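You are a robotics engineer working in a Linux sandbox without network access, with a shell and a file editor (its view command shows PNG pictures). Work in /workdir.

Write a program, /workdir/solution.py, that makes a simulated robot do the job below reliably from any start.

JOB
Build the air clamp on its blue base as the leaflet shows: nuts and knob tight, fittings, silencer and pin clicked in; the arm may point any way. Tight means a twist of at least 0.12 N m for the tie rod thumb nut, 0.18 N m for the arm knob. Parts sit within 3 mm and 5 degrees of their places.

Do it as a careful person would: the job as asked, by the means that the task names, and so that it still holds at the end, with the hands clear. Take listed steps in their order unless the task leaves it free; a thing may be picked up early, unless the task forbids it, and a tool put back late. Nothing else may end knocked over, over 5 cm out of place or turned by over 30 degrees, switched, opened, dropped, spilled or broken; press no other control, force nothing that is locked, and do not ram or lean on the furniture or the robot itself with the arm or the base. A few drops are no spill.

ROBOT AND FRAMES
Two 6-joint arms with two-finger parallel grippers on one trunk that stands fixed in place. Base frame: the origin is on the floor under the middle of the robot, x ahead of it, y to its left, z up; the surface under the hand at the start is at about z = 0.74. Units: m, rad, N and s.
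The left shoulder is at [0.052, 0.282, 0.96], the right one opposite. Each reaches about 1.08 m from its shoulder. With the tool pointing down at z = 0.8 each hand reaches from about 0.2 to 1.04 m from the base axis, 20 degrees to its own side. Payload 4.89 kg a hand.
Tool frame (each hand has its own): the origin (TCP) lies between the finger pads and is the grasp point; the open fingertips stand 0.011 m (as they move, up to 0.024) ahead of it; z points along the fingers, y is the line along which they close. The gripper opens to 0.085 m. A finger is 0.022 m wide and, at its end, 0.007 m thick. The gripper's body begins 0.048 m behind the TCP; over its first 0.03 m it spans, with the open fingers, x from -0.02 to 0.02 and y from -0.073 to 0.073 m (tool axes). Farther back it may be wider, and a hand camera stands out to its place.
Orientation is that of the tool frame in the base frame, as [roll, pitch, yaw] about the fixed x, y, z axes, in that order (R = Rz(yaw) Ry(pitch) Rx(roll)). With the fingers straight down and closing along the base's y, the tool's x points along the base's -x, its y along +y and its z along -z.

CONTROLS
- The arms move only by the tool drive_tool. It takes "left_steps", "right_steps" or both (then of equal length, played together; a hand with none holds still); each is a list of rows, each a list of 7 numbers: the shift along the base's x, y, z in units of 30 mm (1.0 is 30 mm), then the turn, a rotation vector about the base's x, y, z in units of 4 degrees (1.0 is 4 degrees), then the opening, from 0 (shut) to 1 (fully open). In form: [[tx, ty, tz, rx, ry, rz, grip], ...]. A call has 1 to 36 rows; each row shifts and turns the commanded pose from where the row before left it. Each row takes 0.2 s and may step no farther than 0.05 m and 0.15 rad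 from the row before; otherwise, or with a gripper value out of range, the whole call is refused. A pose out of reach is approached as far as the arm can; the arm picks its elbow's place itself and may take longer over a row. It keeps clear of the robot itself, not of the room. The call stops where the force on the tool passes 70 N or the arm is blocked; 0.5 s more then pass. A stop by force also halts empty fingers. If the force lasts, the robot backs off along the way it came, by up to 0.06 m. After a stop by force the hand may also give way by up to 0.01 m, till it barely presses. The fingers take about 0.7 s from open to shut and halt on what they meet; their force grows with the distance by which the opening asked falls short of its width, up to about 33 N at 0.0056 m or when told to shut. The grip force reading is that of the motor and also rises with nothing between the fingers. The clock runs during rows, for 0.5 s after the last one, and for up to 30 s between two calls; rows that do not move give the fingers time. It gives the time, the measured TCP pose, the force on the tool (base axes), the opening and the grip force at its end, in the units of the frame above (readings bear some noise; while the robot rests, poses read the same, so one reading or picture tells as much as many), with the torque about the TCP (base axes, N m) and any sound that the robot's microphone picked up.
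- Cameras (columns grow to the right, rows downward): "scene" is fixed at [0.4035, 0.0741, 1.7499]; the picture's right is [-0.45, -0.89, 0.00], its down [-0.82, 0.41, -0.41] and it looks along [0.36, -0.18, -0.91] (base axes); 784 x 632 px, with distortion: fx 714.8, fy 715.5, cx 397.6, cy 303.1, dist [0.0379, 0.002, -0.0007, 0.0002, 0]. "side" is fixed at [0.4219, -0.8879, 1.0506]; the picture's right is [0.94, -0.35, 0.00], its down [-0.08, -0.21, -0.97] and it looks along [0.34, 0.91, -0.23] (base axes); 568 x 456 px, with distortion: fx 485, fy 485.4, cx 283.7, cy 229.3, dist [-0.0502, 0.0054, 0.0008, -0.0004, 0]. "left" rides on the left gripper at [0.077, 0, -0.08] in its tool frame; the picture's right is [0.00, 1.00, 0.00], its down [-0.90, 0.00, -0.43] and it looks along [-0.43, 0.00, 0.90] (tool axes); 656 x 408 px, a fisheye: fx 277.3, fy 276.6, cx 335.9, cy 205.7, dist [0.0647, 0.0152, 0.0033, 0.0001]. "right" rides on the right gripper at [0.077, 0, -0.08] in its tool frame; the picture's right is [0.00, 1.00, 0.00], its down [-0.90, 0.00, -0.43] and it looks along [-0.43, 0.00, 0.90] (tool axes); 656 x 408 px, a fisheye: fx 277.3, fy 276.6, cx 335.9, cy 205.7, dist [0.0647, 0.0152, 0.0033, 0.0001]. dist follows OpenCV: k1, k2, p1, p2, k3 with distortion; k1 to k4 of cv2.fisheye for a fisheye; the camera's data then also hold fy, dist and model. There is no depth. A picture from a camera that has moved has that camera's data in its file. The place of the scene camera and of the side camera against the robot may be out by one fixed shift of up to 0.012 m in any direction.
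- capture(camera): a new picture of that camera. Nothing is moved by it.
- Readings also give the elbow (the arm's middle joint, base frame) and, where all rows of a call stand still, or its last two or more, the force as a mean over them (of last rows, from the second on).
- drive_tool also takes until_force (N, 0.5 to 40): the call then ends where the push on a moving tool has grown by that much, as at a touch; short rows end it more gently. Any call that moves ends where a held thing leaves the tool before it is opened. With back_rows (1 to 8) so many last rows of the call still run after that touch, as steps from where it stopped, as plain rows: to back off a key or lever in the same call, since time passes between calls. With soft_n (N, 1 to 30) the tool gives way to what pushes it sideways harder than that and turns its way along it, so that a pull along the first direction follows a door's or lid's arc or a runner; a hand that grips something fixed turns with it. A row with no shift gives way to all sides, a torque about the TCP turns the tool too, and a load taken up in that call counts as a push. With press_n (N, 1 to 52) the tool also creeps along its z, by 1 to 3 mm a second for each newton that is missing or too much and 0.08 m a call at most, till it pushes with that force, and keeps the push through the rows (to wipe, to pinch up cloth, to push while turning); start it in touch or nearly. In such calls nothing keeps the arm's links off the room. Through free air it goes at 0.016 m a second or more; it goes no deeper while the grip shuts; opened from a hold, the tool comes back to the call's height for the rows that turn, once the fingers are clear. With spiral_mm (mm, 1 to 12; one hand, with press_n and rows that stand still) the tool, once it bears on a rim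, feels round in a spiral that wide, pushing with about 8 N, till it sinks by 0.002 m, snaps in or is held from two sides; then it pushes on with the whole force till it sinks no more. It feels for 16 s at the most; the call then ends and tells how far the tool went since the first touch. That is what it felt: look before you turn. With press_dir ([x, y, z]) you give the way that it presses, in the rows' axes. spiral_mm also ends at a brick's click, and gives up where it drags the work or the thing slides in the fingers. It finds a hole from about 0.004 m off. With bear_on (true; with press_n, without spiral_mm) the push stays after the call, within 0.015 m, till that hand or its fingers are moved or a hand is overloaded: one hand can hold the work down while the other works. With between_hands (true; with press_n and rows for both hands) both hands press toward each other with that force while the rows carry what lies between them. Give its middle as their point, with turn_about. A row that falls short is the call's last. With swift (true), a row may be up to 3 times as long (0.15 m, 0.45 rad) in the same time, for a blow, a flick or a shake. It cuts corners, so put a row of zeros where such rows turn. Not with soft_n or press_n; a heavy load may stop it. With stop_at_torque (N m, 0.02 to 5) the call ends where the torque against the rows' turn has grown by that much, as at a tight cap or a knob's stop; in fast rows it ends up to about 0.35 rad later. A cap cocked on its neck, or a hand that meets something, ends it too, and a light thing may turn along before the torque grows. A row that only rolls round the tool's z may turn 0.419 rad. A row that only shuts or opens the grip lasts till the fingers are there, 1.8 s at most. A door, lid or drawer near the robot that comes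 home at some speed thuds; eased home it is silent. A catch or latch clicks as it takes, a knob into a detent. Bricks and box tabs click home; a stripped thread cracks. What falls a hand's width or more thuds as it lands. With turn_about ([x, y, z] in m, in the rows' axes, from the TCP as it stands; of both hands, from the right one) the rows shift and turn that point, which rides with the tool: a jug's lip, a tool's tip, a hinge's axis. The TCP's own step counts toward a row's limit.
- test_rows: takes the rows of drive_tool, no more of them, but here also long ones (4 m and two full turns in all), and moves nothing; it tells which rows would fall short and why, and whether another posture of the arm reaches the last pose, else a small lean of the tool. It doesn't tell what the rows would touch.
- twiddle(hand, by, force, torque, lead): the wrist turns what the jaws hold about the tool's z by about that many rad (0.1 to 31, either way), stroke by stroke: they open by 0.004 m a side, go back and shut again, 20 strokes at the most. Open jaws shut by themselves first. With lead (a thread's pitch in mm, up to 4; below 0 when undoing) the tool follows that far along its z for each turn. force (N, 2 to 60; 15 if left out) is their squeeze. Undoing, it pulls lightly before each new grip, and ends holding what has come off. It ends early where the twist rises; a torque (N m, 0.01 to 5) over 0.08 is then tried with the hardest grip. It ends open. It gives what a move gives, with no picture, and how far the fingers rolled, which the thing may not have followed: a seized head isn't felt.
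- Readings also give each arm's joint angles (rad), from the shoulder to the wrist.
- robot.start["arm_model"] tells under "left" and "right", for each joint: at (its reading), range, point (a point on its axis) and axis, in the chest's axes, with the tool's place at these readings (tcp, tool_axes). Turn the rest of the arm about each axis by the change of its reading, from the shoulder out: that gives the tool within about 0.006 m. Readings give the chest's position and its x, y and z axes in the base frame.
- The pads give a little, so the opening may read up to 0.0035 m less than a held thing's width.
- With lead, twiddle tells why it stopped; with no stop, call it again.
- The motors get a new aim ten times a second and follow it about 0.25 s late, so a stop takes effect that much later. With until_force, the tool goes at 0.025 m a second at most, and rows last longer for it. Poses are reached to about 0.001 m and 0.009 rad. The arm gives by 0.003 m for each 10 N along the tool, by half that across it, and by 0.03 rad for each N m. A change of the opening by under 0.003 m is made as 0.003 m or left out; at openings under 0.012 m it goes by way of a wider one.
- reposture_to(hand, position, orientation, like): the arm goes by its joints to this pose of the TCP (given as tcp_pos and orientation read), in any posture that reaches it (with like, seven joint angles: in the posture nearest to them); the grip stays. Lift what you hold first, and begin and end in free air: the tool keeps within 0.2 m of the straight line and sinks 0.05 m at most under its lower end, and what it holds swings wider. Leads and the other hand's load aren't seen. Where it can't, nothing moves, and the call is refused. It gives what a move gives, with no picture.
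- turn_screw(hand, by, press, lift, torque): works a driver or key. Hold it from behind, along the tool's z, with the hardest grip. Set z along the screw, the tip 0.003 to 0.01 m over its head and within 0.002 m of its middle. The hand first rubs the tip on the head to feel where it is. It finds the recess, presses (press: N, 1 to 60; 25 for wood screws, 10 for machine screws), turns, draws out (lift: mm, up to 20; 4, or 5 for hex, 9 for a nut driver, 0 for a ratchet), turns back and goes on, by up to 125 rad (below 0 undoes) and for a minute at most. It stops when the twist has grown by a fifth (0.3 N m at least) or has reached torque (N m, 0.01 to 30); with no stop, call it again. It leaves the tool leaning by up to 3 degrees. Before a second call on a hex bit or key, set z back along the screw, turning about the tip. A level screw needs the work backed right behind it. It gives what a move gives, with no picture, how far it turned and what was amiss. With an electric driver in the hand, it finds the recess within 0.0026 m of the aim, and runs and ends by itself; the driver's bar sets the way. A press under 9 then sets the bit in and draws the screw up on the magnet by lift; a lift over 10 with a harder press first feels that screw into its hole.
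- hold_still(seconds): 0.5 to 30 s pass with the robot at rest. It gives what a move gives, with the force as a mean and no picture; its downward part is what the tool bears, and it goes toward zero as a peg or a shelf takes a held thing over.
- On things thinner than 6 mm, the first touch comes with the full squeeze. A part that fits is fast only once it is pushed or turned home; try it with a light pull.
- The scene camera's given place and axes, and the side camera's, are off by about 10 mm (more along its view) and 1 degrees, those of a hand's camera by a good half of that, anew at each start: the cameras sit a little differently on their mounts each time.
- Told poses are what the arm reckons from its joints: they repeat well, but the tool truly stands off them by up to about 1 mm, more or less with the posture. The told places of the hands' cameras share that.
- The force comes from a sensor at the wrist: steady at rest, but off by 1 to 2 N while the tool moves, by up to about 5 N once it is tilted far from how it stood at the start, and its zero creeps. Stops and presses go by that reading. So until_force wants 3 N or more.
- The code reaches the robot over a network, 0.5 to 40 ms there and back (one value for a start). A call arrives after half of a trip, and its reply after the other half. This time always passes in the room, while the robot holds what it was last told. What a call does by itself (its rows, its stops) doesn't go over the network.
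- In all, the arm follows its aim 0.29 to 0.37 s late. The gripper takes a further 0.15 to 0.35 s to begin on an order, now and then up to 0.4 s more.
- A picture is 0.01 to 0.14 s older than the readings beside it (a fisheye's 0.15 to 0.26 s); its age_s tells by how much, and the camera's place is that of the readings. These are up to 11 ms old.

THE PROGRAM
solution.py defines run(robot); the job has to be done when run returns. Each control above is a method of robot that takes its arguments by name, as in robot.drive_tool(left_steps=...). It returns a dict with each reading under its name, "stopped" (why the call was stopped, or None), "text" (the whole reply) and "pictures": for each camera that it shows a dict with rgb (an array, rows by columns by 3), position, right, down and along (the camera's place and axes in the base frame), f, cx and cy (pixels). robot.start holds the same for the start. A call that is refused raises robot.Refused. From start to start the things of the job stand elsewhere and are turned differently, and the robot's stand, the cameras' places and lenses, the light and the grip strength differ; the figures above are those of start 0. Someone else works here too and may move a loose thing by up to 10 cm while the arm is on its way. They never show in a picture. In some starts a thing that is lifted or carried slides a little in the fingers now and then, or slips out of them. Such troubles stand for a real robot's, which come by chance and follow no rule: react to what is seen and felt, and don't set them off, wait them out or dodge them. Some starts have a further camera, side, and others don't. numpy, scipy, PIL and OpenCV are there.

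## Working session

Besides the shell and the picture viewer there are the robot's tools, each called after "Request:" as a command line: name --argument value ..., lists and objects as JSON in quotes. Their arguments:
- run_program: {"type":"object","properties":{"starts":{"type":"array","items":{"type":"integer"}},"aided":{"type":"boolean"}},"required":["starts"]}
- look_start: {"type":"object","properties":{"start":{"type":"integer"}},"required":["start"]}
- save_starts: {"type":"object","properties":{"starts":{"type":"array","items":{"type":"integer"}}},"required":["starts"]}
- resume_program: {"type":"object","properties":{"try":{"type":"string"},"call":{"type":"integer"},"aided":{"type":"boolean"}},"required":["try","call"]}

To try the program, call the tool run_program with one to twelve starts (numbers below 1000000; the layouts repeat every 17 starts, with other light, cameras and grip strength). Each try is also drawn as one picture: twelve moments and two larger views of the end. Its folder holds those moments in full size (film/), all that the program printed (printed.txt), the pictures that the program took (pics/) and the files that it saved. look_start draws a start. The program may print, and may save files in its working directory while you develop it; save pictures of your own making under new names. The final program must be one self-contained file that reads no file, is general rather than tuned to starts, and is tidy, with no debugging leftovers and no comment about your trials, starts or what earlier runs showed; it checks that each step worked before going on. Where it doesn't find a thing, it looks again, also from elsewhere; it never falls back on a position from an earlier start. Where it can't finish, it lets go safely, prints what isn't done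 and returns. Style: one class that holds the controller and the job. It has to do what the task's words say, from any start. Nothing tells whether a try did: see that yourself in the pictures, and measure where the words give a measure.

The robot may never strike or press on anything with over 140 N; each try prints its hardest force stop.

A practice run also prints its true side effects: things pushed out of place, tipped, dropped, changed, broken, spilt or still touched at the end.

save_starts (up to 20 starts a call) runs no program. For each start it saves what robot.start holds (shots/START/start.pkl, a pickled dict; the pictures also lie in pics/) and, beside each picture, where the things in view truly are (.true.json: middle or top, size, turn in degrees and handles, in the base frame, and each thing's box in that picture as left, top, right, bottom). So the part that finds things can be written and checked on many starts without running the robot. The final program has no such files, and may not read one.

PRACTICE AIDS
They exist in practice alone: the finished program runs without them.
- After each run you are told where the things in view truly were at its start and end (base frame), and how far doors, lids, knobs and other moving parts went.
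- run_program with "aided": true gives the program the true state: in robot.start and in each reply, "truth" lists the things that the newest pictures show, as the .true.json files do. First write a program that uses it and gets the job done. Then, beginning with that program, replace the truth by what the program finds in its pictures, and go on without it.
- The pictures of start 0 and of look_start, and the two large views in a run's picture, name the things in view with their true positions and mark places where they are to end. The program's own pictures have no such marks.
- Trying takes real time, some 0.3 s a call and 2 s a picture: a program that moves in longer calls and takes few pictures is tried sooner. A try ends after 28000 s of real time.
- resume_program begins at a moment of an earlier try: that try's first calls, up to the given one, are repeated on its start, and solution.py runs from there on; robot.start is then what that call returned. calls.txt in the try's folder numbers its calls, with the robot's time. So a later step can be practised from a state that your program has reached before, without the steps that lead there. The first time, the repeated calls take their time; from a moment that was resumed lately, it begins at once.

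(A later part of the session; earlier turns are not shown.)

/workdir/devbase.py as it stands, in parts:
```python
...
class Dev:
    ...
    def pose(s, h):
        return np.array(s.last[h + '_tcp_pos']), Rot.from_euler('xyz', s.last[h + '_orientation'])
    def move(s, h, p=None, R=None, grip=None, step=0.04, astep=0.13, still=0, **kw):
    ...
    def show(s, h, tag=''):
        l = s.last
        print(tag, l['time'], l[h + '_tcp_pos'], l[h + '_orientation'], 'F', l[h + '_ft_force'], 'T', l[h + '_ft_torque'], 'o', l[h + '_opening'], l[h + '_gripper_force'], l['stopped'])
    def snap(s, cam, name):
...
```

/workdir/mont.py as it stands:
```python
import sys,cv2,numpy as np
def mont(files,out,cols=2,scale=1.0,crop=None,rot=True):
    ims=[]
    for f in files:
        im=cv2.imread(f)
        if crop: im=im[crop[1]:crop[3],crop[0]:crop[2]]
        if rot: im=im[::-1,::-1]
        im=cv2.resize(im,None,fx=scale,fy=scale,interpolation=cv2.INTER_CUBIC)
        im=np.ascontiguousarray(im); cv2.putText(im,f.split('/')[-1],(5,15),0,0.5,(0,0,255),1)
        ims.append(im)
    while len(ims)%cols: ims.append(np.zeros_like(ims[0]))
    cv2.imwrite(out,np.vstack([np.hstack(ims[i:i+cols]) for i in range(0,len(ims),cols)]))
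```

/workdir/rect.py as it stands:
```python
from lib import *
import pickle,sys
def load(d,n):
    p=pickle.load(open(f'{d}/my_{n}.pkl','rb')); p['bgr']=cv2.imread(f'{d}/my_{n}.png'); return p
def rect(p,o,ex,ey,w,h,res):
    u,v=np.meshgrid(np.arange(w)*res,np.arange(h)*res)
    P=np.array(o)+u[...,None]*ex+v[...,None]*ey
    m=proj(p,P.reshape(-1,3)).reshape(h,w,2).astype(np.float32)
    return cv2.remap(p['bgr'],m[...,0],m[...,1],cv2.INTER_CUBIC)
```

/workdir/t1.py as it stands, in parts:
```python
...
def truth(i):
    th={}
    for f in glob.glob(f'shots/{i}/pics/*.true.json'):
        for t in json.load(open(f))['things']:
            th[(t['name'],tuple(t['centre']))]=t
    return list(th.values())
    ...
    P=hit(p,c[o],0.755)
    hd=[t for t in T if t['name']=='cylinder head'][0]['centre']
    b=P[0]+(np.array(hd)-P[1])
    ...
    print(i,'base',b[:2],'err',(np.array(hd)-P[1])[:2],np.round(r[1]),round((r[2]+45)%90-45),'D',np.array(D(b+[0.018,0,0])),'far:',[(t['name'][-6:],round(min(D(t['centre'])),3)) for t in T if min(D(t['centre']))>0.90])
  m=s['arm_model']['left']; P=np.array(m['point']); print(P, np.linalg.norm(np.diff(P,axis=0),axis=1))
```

```bash
cd /workdir; cat > kin.py <<'EOF'
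import numpy as np
from scipy.spatial.transform import Rotation as Rot
DOWN = Rot.from_matrix([[-1, 0, 0], [0, 1, 0], [0, 0, -1]])
def down(yaw=0.0, pitch=0.0):
    return Rot.from_euler('z', yaw, degrees=True) * Rot.from_euler('y', -pitch, degrees=True) * DOWN
def span(h,p,R):
    s=1 if h=='left' else -1
    M=R.as_matrix(); z=M[:,2]
    B=np.array([0.06,0.42*s,0.96]); W=np.array(p)-0.242*z; v=W-B
    a=np.arctan2(v[1],v[0])+s*np.arcsin(0.1333/np.hypot(v[0],v[1]))
    e=np.array([np.cos(a),np.sin(a),0]); t=np.array([-np.sin(a),np.cos(a),0])
    a5=np.cross(z,t); a5/=np.linalg.norm(a5)
    q=v-0.0997*a5
    y0=np.cross(a5,z)
    roll=np.arctan2(np.cross(y0,M[:,1])@z,y0@M[:,1])
    return np.hypot(q@e,q[2]),np.degrees(roll)
EOF
cat > t2.py <<'EOF'
from kin import *
from t1 import truth
import pickle
s=pickle.load(open('shots/0/start.pkl','rb'))
for h in ('left','right'):
    m=s['arm_model'][h]; P=np.array(m['point']); A=np.array(m['axis'])
    t=A[1]
    perp=lambda v:np.linalg.norm(v-(v@t)*t)
    print(perp(P[3]-P[1]),perp(P[4]-P[3]),(P[6]-P[0])@t,(P[6]-P[5])@A[5],(np.array(m['tcp'])-P[6])@A[6]-(P[6]-P[5])@A[6]*-1)
    print(span(h,s[h+'_tcp_pos'],Rot.from_euler('xyz',s[h+'_orientation'])),np.sqrt(.425**2+.392**2+2*.425*.392*np.cos(m['at'][3])),np.degrees(m['at'][6]))
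by=[-.057,.045,-.11,.044,-.06,-.157,-.156,.043,.043,.042,-.01,-.06,-.108,.04,-.06,.042,-.11]
for i in range(17):
    T=truth(i); out=[]
    for t in T:
        if t['name'] in('cylinder barrel','cylinder head','cylinder gasket','clamp arm'):
            best={}
            for h in ('left','right'):
                for tilt in range(0,46,5):
                    okp=any(span(h,np.array(t['centre'])+[0,0,dz],down(t['yaw']+k,tilt))[0]<0.808 for k in (0,180) for dz in (0.03,))
                    okq=any(span(h,[0.866,by[i],0.91],down(k,tilt))[0]<0.808 for k in (90,-90))
                    if okp: best.setdefault(h[0]+'p',tilt)
                    if okq: best.setdefault(h[0]+'q',tilt)
            out.append(t['name'][-6:]+' L%s R%s'%(best.get('lp','-'),best.get('rp','-')))
    print(i,'place L',best.get('lq'),'R',best.get('rq'),'|',' | '.join(out))
EOF
python3 t2.py
```

```text
0.4250558724870212 0.39203541676776194 -0.13400753999999995 0.09994395999999998 -0.24213935999999997
(np.float64(0.5895786315164528), np.float64(-3.610390850601646)) 0.5892334393192264 3.4698324073122655
0.4249561802862915 0.3920415646505154 0.13384329 -0.09997123000000001 0.24197647999999997
(np.float64(0.6124556389477718), np.float64(-8.844438855911314)) 0.6120046366773846 -8.93012019490901
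0 place L 20 R 0 | gasket L0 R45 | gasket L0 R- | barrel L15 R40 | r head L0 R15 | mp arm L20 R0
1 place L 0 R 20 | gasket L0 R- | gasket L0 R- | barrel L- R- | r head L0 R25 | mp arm L0 R0
2 place L 35 R 0 | gasket L0 R25 | gasket L0 R- | barrel L25 R- | r head L0 R0 | mp arm L10 R0
3 place L 0 R 20 | gasket L0 R- | gasket L0 R- | barrel L0 R- | r head L0 R0 | mp arm L- R0
4 place L 20 R 0 | gasket L0 R40 | gasket L0 R- | barrel L- R- | r head L- R0 | mp arm L- R30
5 place L 45 R 0 | gasket L0 R15 | gasket L0 R- | barrel L- R- | r head L0 R0 | mp arm L0 R0
6 place L 45 R 0 | gasket L0 R15 | gasket L0 R- | barrel L0 R0 | r head L0 R0 | mp arm L15 R0
7 place L 0 R 20 | gasket L0 R- | gasket L0 R- | barrel L25 R- | r head L0 R0 | mp arm L0 R0
8 place L 0 R 20 | gasket L0 R- | gasket L0 R- | barrel L0 R- | r head L0 R10 | mp arm L0 R0
9 place L 0 R 20 | gasket L0 R- | gasket L0 R- | barrel L0 R0 | r head L0 R- | mp arm L0 R0
10 place L 10 R 5 | gasket L0 R- | gasket L0 R- | barrel L0 R15 | r head L0 R- | mp arm L0 R0
11 place L 20 R 0 | gasket L0 R40 | gasket L0 R- | barrel L0 R0 | r head L0 R0 | mp arm L0 R5
12 place L 30 R 0 | gasket L0 R25 | gasket L0 R- | barrel L15 R30 | r head L0 R0 | mp arm L0 R0
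13 place L 0 R 20 | gasket L0 R- | gasket L0 R- | barrel L0 R- | r head L0 R10 | mp arm L0 R0
14 place L 20 R 0 | gasket L0 R40 | gasket L0 R- | barrel L- R- | r head L0 R5 | mp arm L25 R0
15 place L 0 R 20 | gasket L0 R- | gasket L0 R- | barrel L0 R45 | r head L0 R0 | mp arm L0 R0
16 place L 35 R 0 | gasket L0 R30 | gasket L0 R- | barrel L0 R0 | r head L0 R10 | mp arm L5 R0
```

```bash
cd /workdir; (cat devbase.py; sed -n '/^def span/,$p' kin.py) > devfull.py; cat devfull.py > solution.py; cat >> solution.py <<'EOF'

def run(robot):
    d = Dev(robot)
    def look(h, t, name, yaw=0, pitch=0, dist=0.16, up=0.0, side=0.0, zmin=0.9):
        R = down(yaw, pitch)
        al = R.apply([-0.43 + up, side, 0.9]); al /= np.linalg.norm(al)
        c = np.array(t) - al * dist
        p = c - R.apply([0.077, 0, -0.08])
        sp = span(h, p, R)
        if sp[0] > 0.806 or abs(sp[1]) > 165 or p[2] < zmin:
            print('skip', name, p, sp); return
        d.move(h, p, R, still=2); d.show(h, name); print('   err', np.round((d.pose(h)[0] - p) * 1000, 2), np.round((d.pose(h)[1] * R.inv()).as_rotvec() * 1000, 1))
        d.snap(h, name)
    d.move('left', [0.55, 0.40, 1.09])
    d.move('right', [0.75, -0.15, 1.0])
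    k = 0
    for yaw, pitch, dist, up, side in [(0,0,.25,0,0),(0,0,.25,.3,.3),(0,0,.25,0,-.5),(0,25,.22,0,0),(40,25,.22,.3,0),(40,0,.24,.1,0),(80,0,.24,0,0),(80,15,.23,.2,.3),(115,0,.24,0,0),(150,-25,.24,.1,0),(80,0,.3,0,0),(0,0,.3,0,0),(-35,0,.24,0,0),(-35,25,.22,.2,0),(-70,0,.24,0,0),(-100,0,.24,0,-.3),(0,0,.25,-.4,0)]:
        look('right', [0.847, -0.057, 0.762], f'cr{k}', yaw, pitch, dist, up, side); k += 1
    d.move('right', [0.74, -0.46, 0.95], down())
    p = np.array([0.74, -0.46, 0.95])
    for dp in ([0.0003,0,0],[0.0003,0,0],[0,0.0005,0],[0,0,0.0005],[-0.001,0,0],[0,-0.0002,0],[0,0,0]):
        p0 = d.pose('right')[0]
        d.move('right', p0 + dp); print('small', dp, np.round((d.pose('right')[0] - p0) * 1000, 2), d.last['right_orientation'])
    d.move('right', [0.85, -0.55, 0.86], down())
    for g in (1.0, 0.75, 0.5, 0.3, 0.15, 0.0):
        d.move('right', grip=g, still=2); d.show('right', g); d.snap('right', f'fr{int(g*100)}')
    d.move('right', [0.65, -0.5, 1.0], down(), grip=1)
    d.move('left', [0.75, 0.1, 1.0])
    k = 0
    for yaw, pitch, dist, up, side in [(0,0,.25,0,0),(0,0,.25,.3,.3),(0,0,.25,0,-.5),(0,25,.22,0,0),(40,25,.22,.3,0),(40,0,.24,.1,0),(80,0,.24,0,0),(80,15,.23,.2,.3),(80,0,.3,0,0),(0,0,.3,0,0),(-35,0,.24,0,0),(-35,25,.22,.2,0),(-70,0,.24,0,0),(-100,0,.24,0,-.3),(-140,-20,.24,0,0),(-70,0,.24,0,0),(0,0,.25,-.4,0)]:
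        look('left', [0.84, 0.18, 0.762], f'cl{k}', yaw, pitch, dist, up, side); k += 1
    d.move('left', [0.85, 0.42, 0.95], down())
    d.move('left', [0.85, 0.45, 0.86], down())
    for g in (1.0, 0.75, 0.5, 0.3, 0.15, 0.0):
        d.move('left', grip=g, still=2); d.show('left', g); d.snap('left', f'fl{int(g*100)}')
    d.move('left', [0.6, 0.3, 1.0], down(), grip=0.4)
    d.move('right', [0.6, -0.15, 1.0], down(90, 60), grip=1)
    d.move('left', [0.6, 0.05, 0.95], down(), grip=0.4); d.snap('right', 'g0'); d.show('left')
    d.move('left', [0.6, 0.05, 0.95], down(-90), grip=0.4); d.snap('right', 'g1'); d.show('left')
    d.move('left', grip=1, still=2); d.snap('right', 'g2'); d.show('left')
EOF
```

```text
(no output)
```

Request:
run_program --starts '[0]'

```text
start 0: the program ran to its end; ended at 90 s after 71 calls; force stops 0; side effects: none; picture: runs/004_start0/film.png
truly, at the start (base frame, m): cylinder gasket middle [0.825, 0.246, 0.755], turned -92.0 degrees; cylinder gasket middle [0.903, 0.245, 0.755], turned -90.0 degrees; buffer ring middle [0.736, 0.09, 0.744], turned -37.0 degrees; buffer ring middle [0.63, 0.153, 0.744], turned 147.0 degrees; cylinder barrel middle [0.958, 0.075, 0.765], turned 2.0 degrees; piston rod middle [0.707, 0.226, 0.8], turned -149.0 degrees; piston ring middle [0.706, 0.35, 0.744], turned -165.0 degrees; cylinder head middle [0.853, 0.108, 0.749], turned -98.0 degrees; rod bush middle [0.664, -0.24, 0.752], turned 20.0 degrees; rod wiper middle [0.987, -0.031, 0.744], turned -34.0 degrees; clamp arm middle [0.797, -0.212, 0.747], turned -179.0 degrees; tie rod thumb nut middle [0.931, -0.275, 0.751], turned 171.0 degrees; tie rod thumb nut middle [0.63, -0.3, 0.751], turned 36.0 degrees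; tie rod thumb nut middle [0.886, -0.211, 0.751], turned 114.0 degrees; tie rod thumb nut middle [0.663, -0.033, 0.751], turned 170.0 degrees; arm knob middle [0.804, -0.464, 0.749], turned 21.0 degrees
truly, at the end (base frame, m): cylinder gasket middle [0.825, 0.246, 0.755], turned -92.0 degrees; cylinder gasket middle [0.903, 0.245, 0.755], turned -90.0 degrees; buffer ring middle [0.736, 0.09, 0.744], turned -37.0 degrees; buffer ring middle [0.63, 0.153, 0.744], turned 147.0 degrees; cylinder barrel middle [0.958, 0.075, 0.765], turned 2.0 degrees; piston rod middle [0.707, 0.226, 0.8], turned -149.0 degrees; piston ring middle [0.706, 0.35, 0.744], turned -165.0 degrees; cylinder head middle [0.853, 0.108, 0.749], turned -98.0 degrees; rod bush middle [0.664, -0.24, 0.752], turned 20.0 degrees; rod wiper middle [0.987, -0.031, 0.744], turned -34.0 degrees; clamp arm middle [0.797, -0.212, 0.747], turned -179.0 degrees; tie rod thumb nut middle [0.931, -0.275, 0.751], turned 171.0 degrees; tie rod thumb nut middle [0.63, -0.3, 0.751], turned 36.0 degrees; tie rod thumb nut middle [0.886, -0.211, 0.751], turned 114.0 degrees; tie rod thumb nut middle [0.663, -0.033, 0.751], turned 170.0 degrees; arm knob middle [0.804, -0.464, 0.749], turned 21.0 degrees
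2 [0.8362, 0.1763, 0.9073] [-3.14, -0.001, -2.443] F [-0.4, -0.7, -0.4] T [0.1, -0.06, -0.01] o 0.0853 0.1 None
   err [ 0.51 -0.09 -0.03] [-1.9 -0.3  0.5]
skip cl6 [0.83540454 0.15393788 0.89855292] (np.float64(0.7317943215510543), np.float64(-89.58037609465018))
skip cl7 [0.90750156 0.15576337 0.89545772] (np.float64(0.8064527893308577), np.float64(-92.8429670293478))
cl8 58.6 [0.8305, 0.1283, 0.9528] [-3.142, 0.0, -1.749] F [-0.4, -0.2, -0.7] T [0.02, -0.06, -0.01] o 0.0853 0.1 None
   err [-0.41 -0.16  0.11] [ 0.1  0.4 -3.7]
cl9 62.0 [0.7878, 0.1802, 0.9526] [-3.141, 0.001, -3.138] F [-0.8, -0.6, -0.4] T [0.1, -0.12, -0.01] o 0.0853 0.1 None
   err [ 0.13  0.2  -0.09] [-0.6 -1.   3.6]
skip cl10 [0.81832182 0.19517922 0.89855292] (np.float64(0.7034970627541708), np.float64(28.18890547624589))
skip cl11 [0.81063021 0.20056495 0.89219562] (np.float64(0.5913856800906844), np.float64(30.145156520028948))
skip cl12 [0.83094872 0.20486819 0.89855292] (np.float64(0.7127712744193152), np.float64(63.99512036728616))
skip cl13 [0.91190933 0.1897408  0.88937619] (np.float64(0.7914307331395761), np.float64(93.56303463273639))
skip cl14 [0.82327291 0.16596431 0.89936905] (np.float64(0.6711818292419266), np.float64(128.0585305895437))
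skip cl15 [0.83094872 0.20486819 0.89855292] (np.float64(0.7127712744193152), np.float64(63.99512036728616))
skip cl16 [0.7475148  0.18       0.86577913] (np.float64(0.6336692555780835), np.float64(-8.69555654392559))
1.0 66.8 [0.8505, 0.4497, 0.8608] [-3.141, 0.0, 3.136] F [-0.3, -1.0, 0.0] T [0.14, -0.04, -0.01] o 0.0853 0.1 None
0.75 68.5 [0.8506, 0.4497, 0.8608] [-3.141, 0.0, 3.136] F [-0.2, -0.9, 0.1] T [0.13, -0.03, 0.0] o 0.0645 0.0 None
0.5 70.5 [0.8506, 0.4497, 0.8608] [-3.141, 0.0, 3.136] F [-0.3, -1.0, -0.1] T [0.14, -0.04, -0.01] o 0.0425 0.0 None
0.3 72.5 [0.8506, 0.4497, 0.8608] [-3.141, 0.0, 3.136] F [-0.2, -1.0, -0.2] T [0.14, -0.04, -0.01] o 0.0251 0.1 None
0.15 74.2 [0.8506, 0.4497, 0.8608] [-3.141, 0.0, 3.136] F [-0.3, -0.8, 0.0] T [0.11, -0.05, 0.0] o 0.0124 0.1 None
0.0 76.0 [0.8506, 0.4497, 0.8608] [-3.141, 0.0, 3.136] F [-0.3, -0.9, -0.2] T [0.13, -0.04, -0.01] o 0.0 24.4 None
 84.4 [0.6004, 0.0494, 0.9502] [-3.142, -0.005, 3.138] F [-0.5, -0.5, -0.8] T [0.06, -0.06, 0.0] o 0.0341 0.0 None
 87.8 [0.6004, 0.0495, 0.9503] [-3.138, 0.002, 1.571] F [-0.7, -0.5, 0.1] T [0.06, -0.1, -0.01] o 0.0341 0.0 None
 89.8 [0.6004, 0.0495, 0.9503] [-3.138, 0.002, 1.569] F [-0.7, -0.6, 0.2] T [0.08, -0.1, -0.01] o 0.0853 0.1 None
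```

```bash
cd /workdir; grep -v skip runs/004_start0/printed.txt | cut -c1-150 | head -40; python3 -c "
from mont import *
d='runs/004_start0/my_'
mont([d+n+'.png' for n in ['fr100','fr50','fr0','g0','g1','g2']],'v/a.png',2,1.15)
"
```

```text
cr0 7.7 [0.8162, -0.0562, 0.9079] [-3.14, 0.0, 3.141] F [0.0, -0.3, 0.2] T [0.04, -0.01, 0.01] o 0.0853 0.2 None
   err [-0.02  0.8   0.32] [-1.6  0.  -0.6]
cr1 9.5 [0.8897, -0.1355, 0.9169] [-3.14, 0.0, 3.141] F [0.1, -0.4, 0.2] T [0.06, 0.06, -0.01] o 0.0853 0.0 None
   err [-0.36 -0.18 -0.07] [-1.6  0.  -0.6]
cr4 12.1 [0.8337, -0.0674, 0.906] [3.14, 0.436, -2.442] F [-1.3, 0.2, -0.1] T [0.0, -0.15, -0.05] o 0.0853 0.1 None
   err [-0.33  0.48 -0.08] [0.9 1.2 2.1]
cr5 14.0 [0.843, -0.0608, 0.9073] [-3.138, -0.002, -2.442] F [0.1, -0.4, 0.0] T [0.05, 0.02, 0.01] o 0.0853 0.1 None
   err [ 0.31 -0.19 -0.03] [-4.  -0.8  1.5]
cr10 16.4 [0.8381, -0.1084, 0.9529] [3.138, 0.002, -1.745] F [0.1, 0.1, 0.0] T [-0.02, 0.02, -0.01] o 0.0853 0.1 None
   err [0.19 0.14 0.21] [2.6 3.2 0.3]
cr11 19.8 [0.7953, -0.0572, 0.9528] [3.141, 0.004, 3.14] F [-0.3, -0.3, 0.4] T [0.04, -0.06, 0.0] o 0.0853 0.1 None
   err [ 0.63 -0.2   0.11] [ 0.6 -4.  -1.6]
small [0.0003, 0, 0] [0.1 0.4 0. ] [3.141, -0.007, -3.141]
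small [0.0003, 0, 0] [ 0.7 -0.5  0.1] [3.141, -0.007, -3.141]
small [0, 0.0005, 0] [0.7 0.9 0. ] [3.141, -0.007, -3.141]
small [0, 0, 0.0005] [-1.2  0.5  0.9] [3.141, -0.007, -3.141]
small [-0.001, 0, 0] [-0.2 -0.9  0. ] [-3.141, -0.006, 3.141]
small [0, -0.0002, 0] [0. 0. 0.] [-3.141, -0.007, -3.141]
small [0, 0, 0] [0. 0. 0.] [-3.141, -0.007, -3.141]
1.0 32.2 [0.8495, -0.5501, 0.8598] [3.136, 0.002, -3.141] F [-0.1, 0.3, 0.3] T [-0.05, -0.01, 0.0] o 0.0853 0.0 None
0.75 34.2 [0.8495, -0.5501, 0.8598] [3.136, 0.002, -3.141] F [-0.1, -0.1, 0.2] T [0.01, -0.01, 0.02] o 0.0645 0.1 None
0.5 35.9 [0.8495, -0.5501, 0.8598] [3.136, 0.002, -3.141] F [-0.1, 0.2, 0.3] T [-0.04, 0.0, 0.01] o 0.0425 0.0 None
0.3 37.7 [0.8495, -0.5501, 0.8598] [3.136, 0.002, -3.141] F [-0.3, 0.2, 0.3] T [-0.03, -0.03, 0.0] o 0.0251 0.0 None
0.15 39.5 [0.8495, -0.5501, 0.8598] [3.136, 0.002, -3.141] F [-0.1, 0.2, 0.3] T [-0.03, 0.0, 0.0] o 0.0124 0.1 None
0.0 41.2 [0.8495, -0.5501, 0.8598] [3.136, 0.002, -3.141] F [-0.5, 0.0, 0.3] T [-0.02, -0.06, 0.01] o 0.0 23.9 None
cl0 49.9 [0.8091, 0.1789, 0.9081] [-3.142, 0.0, -3.141] F [-0.5, -0.8, -0.2] T [0.11, -0.08, -0.01] o 0.0853 0.0 None
   err [-0.12 -1.1   0.52] [0.4 0.  0.6]
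cl1 51.7 [0.884, 0.1019, 0.916] [-3.142, 0.0, -3.141] F [-0.5, -0.3, -0.2] T [0.03, -0.06, -0.01] o 0.0853 0.0 None
   err [ 0.94  0.22 -0.97] [0.4 0.  0.6]
cl4 54.3 [0.827, 0.1691, 0.9072] [-3.14, 0.438, -2.443] F [-1.0, -0.9, -0.7] T [0.14, -0.18, -0.01] o 0.0853 0.0 None
   err [-0.03 -0.02  1.12] [-0.  -2.2 -0.2]
cl5 56.2 [0.8362, 0.1763, 0.9073] [-3.14, -0.001, -2.443] F [-0.4, -0.7, -0.4] T [0.1, -0.06, -0.01] o 0.0853 0.1 None
   err [ 0.51 -0.09 -0.03] [-1.9 -0.3  0.5]
cl8 58.6 [0.8305, 0.1283, 0.9528] [-3.142, 0.0, -1.749] F [-0.4, -0.2, -0.7] T [0.02, -0.06, -0.01] o 0.0853 0.1 None
   err [-0.41 -0.16  0.11] [ 0.1  0.4 -3.7]
cl9 62.0 [0.7878, 0.1802, 0.9526] [-3.141, 0.001, -3.138] F [-0.8, -0.6, -0.4] T [0.1, -0.12, -0.01] o 0.0853 0.1 None
   err [ 0.13  0.2  -0.09] [-0.6 -1.   3.6]
1.0 66.8 [0.8505, 0.4497, 0.8608] [-3.141, 0.0, 3.136] F [-0.3, -1.0, 0.0] T [0.14, -0.04, -0.01] o 0.0853 0.1 None
0.75 68.5 [0.8506, 0.4497, 0.8608] [-3.141, 0.0, 3.136] F [-0.2, -0.9, 0.1] T [0.13, -0.03, 0.0] o 0.0645 0.0 None
0.5 70.5 [0.8506, 0.4497, 0.8608] [-3.141, 0.0, 3.136] F [-0.3, -1.0, -0.1] T [0.14, -0.04, -0.01] o 0.0425 0.0 None
```

View /workdir/v/a.png

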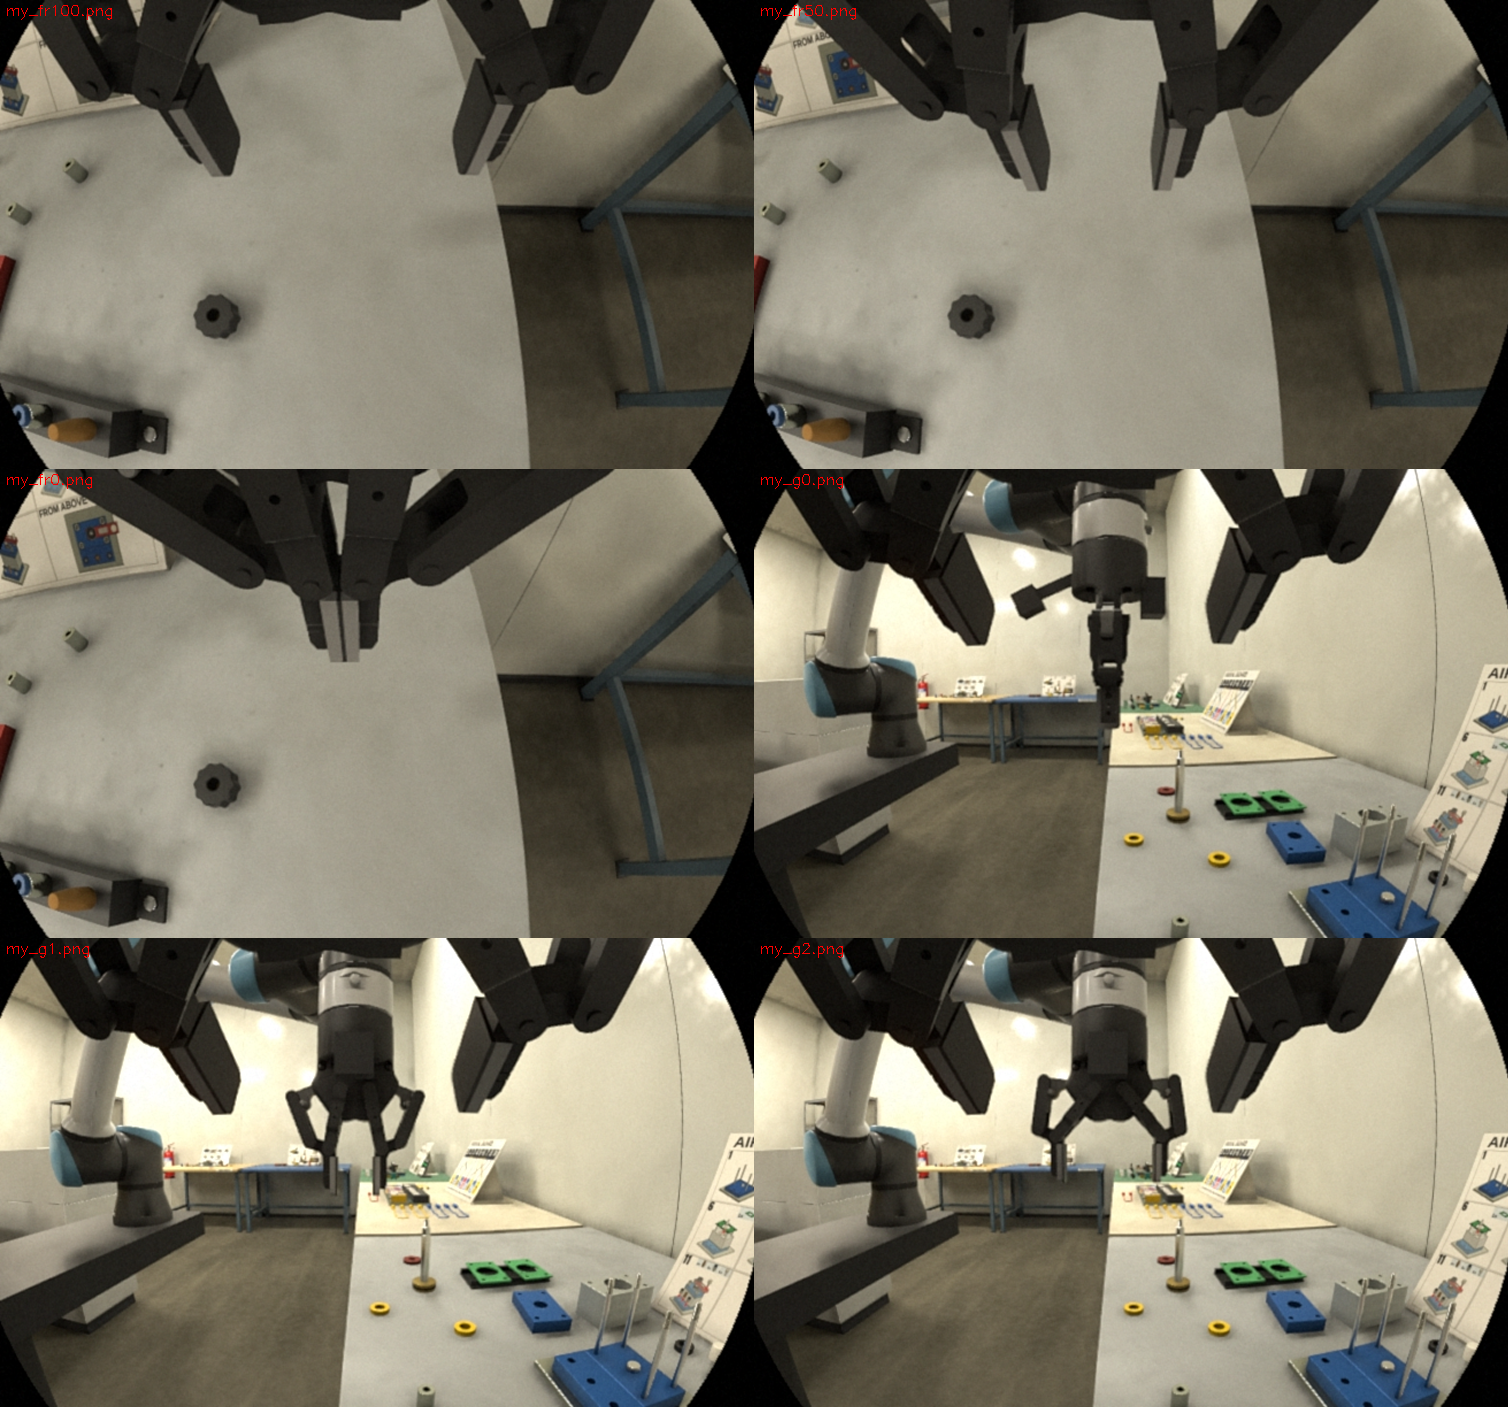

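```bash
cd /workdir; cat devfull.py > solution.py; cat >> solution.py <<'EOF'

def run(robot):
    d = Dev(robot)
    def look(h, t, name, yaw=0, pitch=0, dist=0.16, up=0.0, side=0.0, zmin=0.895):
        R = down(yaw, pitch)
        al = R.apply([-0.43 + up, side, 0.9]); al /= np.linalg.norm(al)
        while True:
            c = np.array(t) - al * dist
            p = c - R.apply([0.077, 0, -0.08])
            if p[2] >= zmin and c[2] > zmin + 0.02: break
            dist += 0.005
        sp = span(h, p, R)
        if sp[0] > 0.808 or abs(sp[1]) > 165:
            print('skip', name); return
        d.move(h, p, R, still=2)
        d.snap(h, name)
    d.move('left', [0.55, 0.40, 1.09])
    d.move('right', [0.75, -0.15, 1.0])
    def rel(dp, n=1, still=0, **kw):
        d.last = robot.drive_tool(right_steps=[[x / 0.03 / n for x in dp] + [0, 0, 0, 1]] * n + [[0, 0, 0, 0, 0, 0, 1]] * still, **kw)
        return d.pose('right')[0]
    d.move('right', [0.84, -0.10, 0.96], down())
    p0 = d.pose('right')[0]; c = np.zeros(3)
    for name, seq in (('x', [[0.0002, 0, 0]] * 10 + [[-0.0002, 0, 0]] * 10), ('z', [[0, 0, -0.002]] * 12), ('zz', [[0, 0, 0.024], [0, 0, -0.024]] * 3)):
        out = []
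        for dp in seq:
            c += dp; out.append(tuple(np.round((rel(dp) - p0 - c) * 1000, 1).tolist()) + tuple(np.round((d.pose('right')[1] * down().inv()).as_rotvec() * 1000).astype(int).tolist()))
        print(name, out)
    for i in range(3):
        c += [0, 0, 0.02]; print(np.round((rel([0, 0, 0.02], 1, 5) - p0 - c) * 1000, 1))
        c += [0, 0, -0.02]; print(np.round((rel([0, 0, -0.02], 10, 5) - p0 - c) * 1000, 1))
    V = [(0,0,.2,0,0),(0,0,.2,.3,.3),(0,0,.2,0,-.5),(0,25,.2,0,0),(40,25,.2,.3,0),(40,0,.2,.1,0),(80,0,.2,0,0),(80,15,.2,-.1,-.3),(115,0,.2,-.1,-.2),(150,-25,.2,.1,0),(165,-25,.2,-.2,0),(80,0,.3,0,0),(0,0,.3,0,0),(-35,0,.2,0,0.1),(-35,25,.2,.2,0),(-70,0,.2,0,0.3),(-100,0,.2,0,.3),(-130,-25,.2,0,.2),(-60,0,.2,0,0.3),(0,0,.2,-.4,0)]
    for k, v in enumerate(V):
        look('right', [0.847, -0.057, 0.762], f'cr{k}', *v)
    d.move('right', [0.65, -0.5, 1.0], down(), grip=1)
    d.move('left', [0.75, 0.1, 1.0])
    for k, v in enumerate(V):
        look('left', [0.84, 0.15, 0.762], f'cl{k}', -v[0], v[1], v[2], v[3], -v[4])
EOF
```

```text
(no output)
```

Request:
run_program --starts '[0]'

```text
start 0: the program ran to its end; ended at 158 s after 127 calls; force stops 0; side effects: none; picture: runs/005_start0/film.png
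truly, at the start (base frame, m): cylinder gasket middle [0.825, 0.246, 0.755], turned -92.0 degrees; cylinder gasket middle [0.903, 0.245, 0.755], turned -90.0 degrees; buffer ring middle [0.736, 0.09, 0.744], turned -37.0 degrees; buffer ring middle [0.63, 0.153, 0.744], turned 147.0 degrees; cylinder barrel middle [0.958, 0.075, 0.765], turned 2.0 degrees; piston rod middle [0.707, 0.226, 0.8], turned -149.0 degrees; piston ring middle [0.706, 0.35, 0.744], turned -165.0 degrees; cylinder head middle [0.853, 0.108, 0.749], turned -98.0 degrees; rod bush middle [0.664, -0.24, 0.752], turned 20.0 degrees; rod wiper middle [0.987, -0.031, 0.744], turned -34.0 degrees; clamp arm middle [0.797, -0.212, 0.747], turned -179.0 degrees; tie rod thumb nut middle [0.931, -0.275, 0.751], turned 171.0 degrees; tie rod thumb nut middle [0.63, -0.3, 0.751], turned 36.0 degrees; tie rod thumb nut middle [0.886, -0.211, 0.751], turned 114.0 degrees; tie rod thumb nut middle [0.663, -0.033, 0.751], turned 170.0 degrees; arm knob middle [0.804, -0.464, 0.749], turned 21.0 degrees
truly, at the end (base frame, m): cylinder gasket middle [0.825, 0.246, 0.755], turned -92.0 degrees; cylinder gasket middle [0.903, 0.245, 0.755], turned -90.0 degrees; buffer ring middle [0.736, 0.09, 0.744], turned -37.0 degrees; buffer ring middle [0.63, 0.153, 0.744], turned 147.0 degrees; cylinder barrel middle [0.958, 0.075, 0.765], turned 2.0 degrees; piston rod middle [0.707, 0.226, 0.8], turned -149.0 degrees; piston ring middle [0.706, 0.35, 0.744], turned -165.0 degrees; cylinder head middle [0.853, 0.108, 0.749], turned -98.0 degrees; rod bush middle [0.664, -0.24, 0.752], turned 20.0 degrees; rod wiper middle [0.987, -0.031, 0.744], turned -34.0 degrees; clamp arm middle [0.797, -0.212, 0.747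], turned -179.0 degrees; tie rod thumb nut middle [0.931, -0.275, 0.751], turned 171.0 degrees; tie rod thumb nut middle [0.63, -0.3, 0.751], turned 36.0 degrees; tie rod thumb nut middle [0.886, -0.211, 0.751], turned 114.0 degrees; tie rod thumb nut middle [0.663, -0.033, 0.751], turned 170.0 degrees; arm knob middle [0.804, -0.464, 0.749], turned 21.0 degrees
x [(-0.0, 0.9, -0.2, -2, 0, -1), (-0.2, 0.9, -0.2, -2, 0, -1), (0.3, 0.5, -0.4, -2, 0, -1), (-0.2, 0.8, -0.1, -2, 0, -1), (-0.3, 0.7, -0.2, -2, 0, -1), (-0.5, 0.7, -0.1, -2, 0, -1), (0.2, 0.3, -0.1, -2, 0, -1), (-0.1, 0.3, 0.0, -2, 0, -1), (-0.3, 0.3, 0.0, -2, 0, -1), (0.1, 1.3, -0.2, -2, 0, -1), (0.3, 1.3, -0.1, -2, 0, -1), (0.5, 1.3, -0.1, -2, 0, -1), (0.7, 1.3, -0.1, -2, 0, -1), (0.6, 0.3, 0.1, -2, 0, -1), (0.7, 0.3, 0.0, -2, 0, -1), (-0.2, 0.8, -0.1, -2, 0, -1), (-0.0, 0.8, -0.2, -2, 0, -1), (0.2, 0.8, -0.1, -2, 0, -1), (0.4, 0.8, -0.1, -2, 0, -1), (0.6, 0.8, -0.1, -2, 0, -1)]
z [(0.6, 0.9, -0.1, -2, 0, -1), (0.6, 0.7, -0.2, -2, 0, -1), (0.8, 0.8, -0.3, -2, 0, -1), (0.9, 0.8, -0.2, -2, 0, -1), (0.7, 1.1, -0.5, -2, 0, -1), (0.6, 0.8, -0.4, -2, 0, -1), (0.9, 0.8, -0.8, -2, 0, -1), (0.8, 0.8, -0.1, -2, 0, -1), (0.7, 1.0, -0.3, -2, 0, -1), (0.9, 0.8, -0.4, -2, 0, -1), (0.6, 1.0, -0.4, -2, 0, -1), (0.9, 0.9, -0.6, -2, 0, -1)]
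zz [(-0.2, 1.3, 0.0, -2, -2, -1), (-0.1, 1.3, -0.2, -2, 0, -1), (-0.2, 1.4, -0.5, -2, 0, -1), (-0.3, 0.9, 0.3, -2, 0, -1), (-0.3, 0.5, -0.1, -2, 0, -1), (0.1, 0.5, 0.3, -2, 0, -1)]
[-0.   0.5 -0.6]
[-0.   0.7  0.3]
[-0.3  0.8 -0.4]
[-0.   0.6 -0.1]
[-0.   0.4 -0.1]
[-0.   0.4  0.1]
skip cr2
```

```bash
cd /workdir; cat > t3.py <<'EOF'
from rect import *
import glob
np.set_printoptions(precision=2,suppress=True,linewidth=200)
def mount(p,tcp,rpy):
    R=Rot.from_euler('xyz',rpy); C=np.array([p['right'],p['down'],p['along']]).T
    M=R.inv().as_matrix()@C
    return np.r_[R.inv().apply(np.array(p['position'])-tcp)*1000, Rot.from_matrix(M).as_euler('xyz',degrees=True)]
for h in 'rl':
    A=[]
    for f in sorted(glob.glob(f'runs/005_start0/my_c{h}*.pkl')):
        p=pickle.load(open(f,'rb')); A.append(mount(p,p['tcp'],p['rpy']))
    print(h,np.mean(A,0),np.std(A,0))
for i in range(0,17,2):
    s=pickle.load(open(f'shots/{i}/start.pkl','rb'))
    print(i,*[mount(s['pictures'][h],s[h+'_tcp_pos'],s[h+'_orientation']) for h in('left','right')],[(s['pictures'][h]['f'],s['pictures'][h]['cx'],s['pictures'][h]['cy'],s['pictures'][h]['dist'][0]) for h in ('left',)])
EOF
python3 t3.py; python3 -c "
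import cv2,numpy as np
ims=[cv2.imread(f'shots/{i}/pics/000_right.png')[230:408,130:560] for i in (0,1,2,3,5,7,9,12)]
cv2.imwrite('v/a.png',np.vstack([np.hstack(ims[k:k+2]) for k in range(0,8,2)]))
"
```

```text
r [ 76.76  -0.09 -79.77 -25.49   0.01  89.96] [0.35 0.36 0.15 0.05 0.06 0.04]
l [ 77.28  -0.1  -79.42 -25.49   0.01  89.99] [0.76 0.61 0.18 0.05 0.05 0.03]
0 [ 77.7   -0.02 -79.6  -25.53   0.05  90.02] [ 76.6   -0.37 -79.4  -25.53   0.07  89.97] [(277.3, 335.9, 205.7, np.float64(0.0647))]
2 [ 77.5   -0.18 -79.7  -25.52  -0.08  89.99] [ 76.36  -0.1  -79.45 -25.54  -0.05  90.  ] [(277.3, 335.9, 205.7, np.float64(0.0647))]
4 [ 76.6    0.53 -79.3  -25.58   0.04  89.96] [ 77.46  -0.2  -79.45 -25.6   -0.03  89.98] [(277.3, 335.9, 205.7, np.float64(0.0647))]
6 [ 76.94   1.05 -79.15 -25.51   0.05  89.98] [ 77.2   -0.39 -79.8  -25.5    0.04  89.99] [(277.3, 335.9, 205.7, np.float64(0.0647))]
8 [ 76.4    0.25 -79.7  -25.45   0.02  90.02] [ 75.85   0.01 -76.85 -25.43   0.01  89.93] [(277.3, 335.9, 205.7, np.float64(0.0647))]
10 [ 77.82   0.44 -79.28 -25.51  -0.03  90.01] [ 76.5    0.1  -79.5  -25.48  -0.06  90.03] [(277.3, 335.9, 205.7, np.float64(0.0647))]
12 [ 76.7   -0.82 -79.2  -25.53  -0.06  90.09] [ 76.96   0.59 -79.45 -25.58   0.03  90.05] [(277.3, 335.9, 205.7, np.float64(0.0647))]
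14 [ 77.1   -0.49 -79.4  -25.55  -0.01  90.1 ] [ 76.9    0.48 -80.   -25.56  -0.06  90.06] [(277.3, 335.9, 205.7, np.float64(0.0647))]
16 [ 77.4    1.19 -79.4  -25.38  -0.13  90.12] [ 77.    -0.8  -79.7  -25.4   -0.12  90.01] [(277.3, 335.9, 205.7, np.float64(0.0647))]
```

View /workdir/v/a.png

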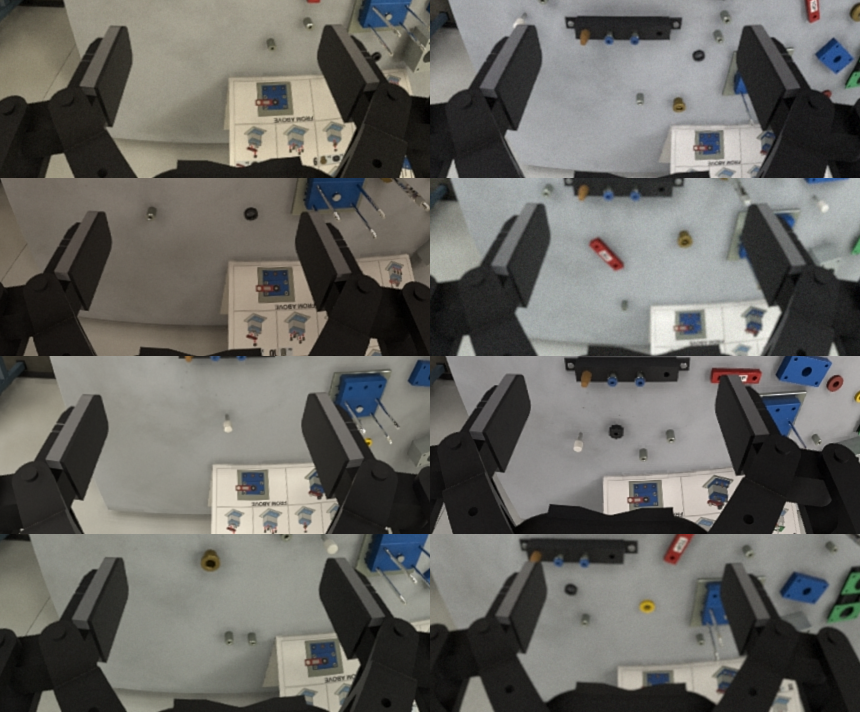

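```bash
cd /workdir; cat devfull.py > solution.py; cat >> solution.py <<'EOF'

def run(robot):
    d = Dev(robot)
    d.move('left', [0.55, 0.40, 1.09])
    d.move('right', [0.75, -0.15, 1.0])
    def rel(dp, n=1, still=0, **kw):
        d.last = robot.drive_tool(right_steps=[[x / 0.03 / n for x in dp] + [0, 0, 0, 1]] * n + [[0, 0, 0, 0, 0, 0, 1]] * still, **kw)
        return d.pose('right')[0]
    d.move('right', [0.84, -0.10, 0.90], down(), still=3)
    p0 = d.pose('right')[0]; c = np.zeros(3); c0 = d.snap('right', 's0')['pictures']['right']['position']; k = 1
    for dp in [[0.0002, 0, 0]] * 5 + [[0, 0.0002, 0]] * 6 + [[0, -0.0002, 0]] * 4 + [[0, 0, 0.005]] * 2 + [[0, 0, -0.005]] * 2:
        c += dp; t = rel(dp, 1, 1) - p0
        r = d.snap('right', f's{k}'); k += 1
        print(np.round(c * 1000, 1), 'tcp', np.round(t * 1000, 1), 'cam', np.round((r['pictures']['right']['position'] - c0) * 1000, 1), d.last['right_joint angles'])
EOF
```

```text
(no output)
```

Request:
run_program --starts '[0]'

```text
start 0: the program ran to its end; ended at 30 s after 42 calls; force stops 0; side effects: none; picture: runs/006_start0/film.png
truly, at the start (base frame, m): cylinder gasket middle [0.825, 0.246, 0.755], turned -92.0 degrees; cylinder gasket middle [0.903, 0.245, 0.755], turned -90.0 degrees; buffer ring middle [0.736, 0.09, 0.744], turned -37.0 degrees; buffer ring middle [0.63, 0.153, 0.744], turned 147.0 degrees; cylinder barrel middle [0.958, 0.075, 0.765], turned 2.0 degrees; piston rod middle [0.707, 0.226, 0.8], turned -149.0 degrees; piston ring middle [0.706, 0.35, 0.744], turned -165.0 degrees; cylinder head middle [0.853, 0.108, 0.749], turned -98.0 degrees; rod bush middle [0.664, -0.24, 0.752], turned 20.0 degrees; rod wiper middle [0.987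, -0.031, 0.744], turned -34.0 degrees; clamp arm middle [0.797, -0.212, 0.747], turned -179.0 degrees; tie rod thumb nut middle [0.931, -0.275, 0.751], turned 171.0 degrees; tie rod thumb nut middle [0.63, -0.3, 0.751], turned 36.0 degrees; tie rod thumb nut middle [0.886, -0.211, 0.751], turned 114.0 degrees; tie rod thumb nut middle [0.663, -0.033, 0.751], turned 170.0 degrees; arm knob middle [0.804, -0.464, 0.749], turned 21.0 degrees
truly, at the end (base frame, m): cylinder gasket middle [0.825, 0.246, 0.755], turned -92.0 degrees; cylinder gasket middle [0.903, 0.245, 0.755], turned -90.0 degrees; buffer ring middle [0.736, 0.09, 0.744], turned -37.0 degrees; buffer ring middle [0.63, 0.153, 0.744], turned 147.0 degrees; cylinder barrel middle [0.958, 0.075, 0.765], turned 2.0 degrees; piston rod middle [0.707, 0.226, 0.8], turned -149.0 degrees; piston ring middle [0.706, 0.35, 0.744], turned -165.0 degrees; cylinder head middle [0.853, 0.108, 0.749], turned -98.0 degrees; rod bush middle [0.664, -0.24, 0.752], turned 20.0 degrees; rod wiper middle [0.987, -0.031, 0.744], turned -34.0 degrees; clamp arm middle [0.797, -0.212, 0.747], turned -179.0 degrees; tie rod thumb nut middle [0.931, -0.275, 0.751], turned 171.0 degrees; tie rod thumb nut middle [0.63, -0.3, 0.751], turned 36.0 degrees; tie rod thumb nut middle [0.886, -0.211, 0.751], turned 114.0 degrees; tie rod thumb nut middle [0.663, -0.033, 0.751], turned 170.0 degrees; arm knob middle [0.804, -0.464, 0.749], turned 21.0 degrees
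[0.2 0.  0. ] tcp [ 0.4  0.7 -0.3] cam [0.1 0.9 0.2] [0.23, 0.953, 0.0, 0.782, 1.735, 1.573, 0.23]
[0.4 0.  0. ] tcp [ 0.5  0.7 -0.4] cam [0.2 0.9 0.1] [0.23, 0.953, 0.0, 0.782, 1.735, 1.573, 0.23]
[0.6 0.  0. ] tcp [ 0.5  0.7 -0.4] cam [0.2 0.9 0.1] [0.23, 0.953, 0.0, 0.782, 1.735, 1.573, 0.23]
[0.8 0.  0. ] tcp [ 0.5  0.7 -0.4] cam [0.2 0.9 0.1] [0.23, 0.953, 0.0, 0.782, 1.735, 1.573, 0.23]
[1. 0. 0.] tcp [ 0.5  0.7 -0.4] cam [0.2 0.9 0.1] [0.23, 0.953, 0.0, 0.782, 1.735, 1.573, 0.23]
[1.  0.2 0. ] tcp [ 0.4  0.7 -0.4] cam [0.2 0.9 0.1] [0.23, 0.953, 0.0, 0.782, 1.735, 1.573, 0.23]
[1.  0.4 0. ] tcp [ 0.5  0.7 -0.4] cam [0.2 0.9 0.1] [0.23, 0.953, 0.0, 0.782, 1.735, 1.573, 0.23]
[1.  0.6 0. ] tcp [ 0.8  1.8 -0.1] cam [ 0.8  1.9 -0.2] [0.232, 0.955, 0.0, 0.778, 1.733, 1.573, 0.232]
[1.  0.8 0. ] tcp [0.9 1.8 0. ] cam [ 0.8  1.9 -0.1] [0.232, 0.955, 0.0, 0.778, 1.733, 1.573, 0.232]
[1. 1. 0.] tcp [0.9 1.8 0. ] cam [ 0.8  1.9 -0.1] [0.232, 0.955, 0.0, 0.778, 1.733, 1.573, 0.232]
[1.  1.2 0. ] tcp [0.9 1.8 0. ] cam [ 0.8  1.9 -0.1] [0.232, 0.955, 0.0, 0.778, 1.733, 1.573, 0.232]
[1. 1. 0.] tcp [0.9 1.8 0. ] cam [ 0.8  1.9 -0.1] [0.232, 0.955, 0.0, 0.778, 1.733, 1.573, 0.232]
[1.  0.8 0. ] tcp [0.9 1.8 0. ] cam [ 0.8  1.9 -0.1] [0.232, 0.955, 0.0, 0.778, 1.733, 1.573, 0.232]
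[1.  0.6 0. ] tcp [ 0.9  1.8 -0.1] cam [ 0.8  1.9 -0.2] [0.232, 0.955, 0.0, 0.778, 1.733, 1.573, 0.232]
[1.  0.4 0. ] tcp [ 0.9  1.8 -0.1] cam [ 0.8  1.9 -0.2] [0.232, 0.955, 0.0, 0.778, 1.733, 1.573, 0.232]
[1.  0.4 5. ] tcp [0.6 1.4 4.4] cam [0.4 1.5 4.8] [0.232, 0.951, 0.0, 0.773, 1.724, 1.573, 0.232]
[ 1.   0.4 10. ] tcp [0.7 1.2 9.5] cam [0.5 1.3 9.8] [0.232, 0.949, 0.0, 0.764, 1.714, 1.573, 0.232]
[1.  0.4 5. ] tcp [0.5 1.1 4.8] cam [0.5 1.5 4.9] [0.232, 0.951, 0.0, 0.771, 1.723, 1.573, 0.232]
[1.  0.4 0. ] tcp [ 0.5  1.3 -0.5] cam [0.7 1.2 0.1] [0.232, 0.953, 0.0, 0.78, 1.735, 1.573, 0.232]
```

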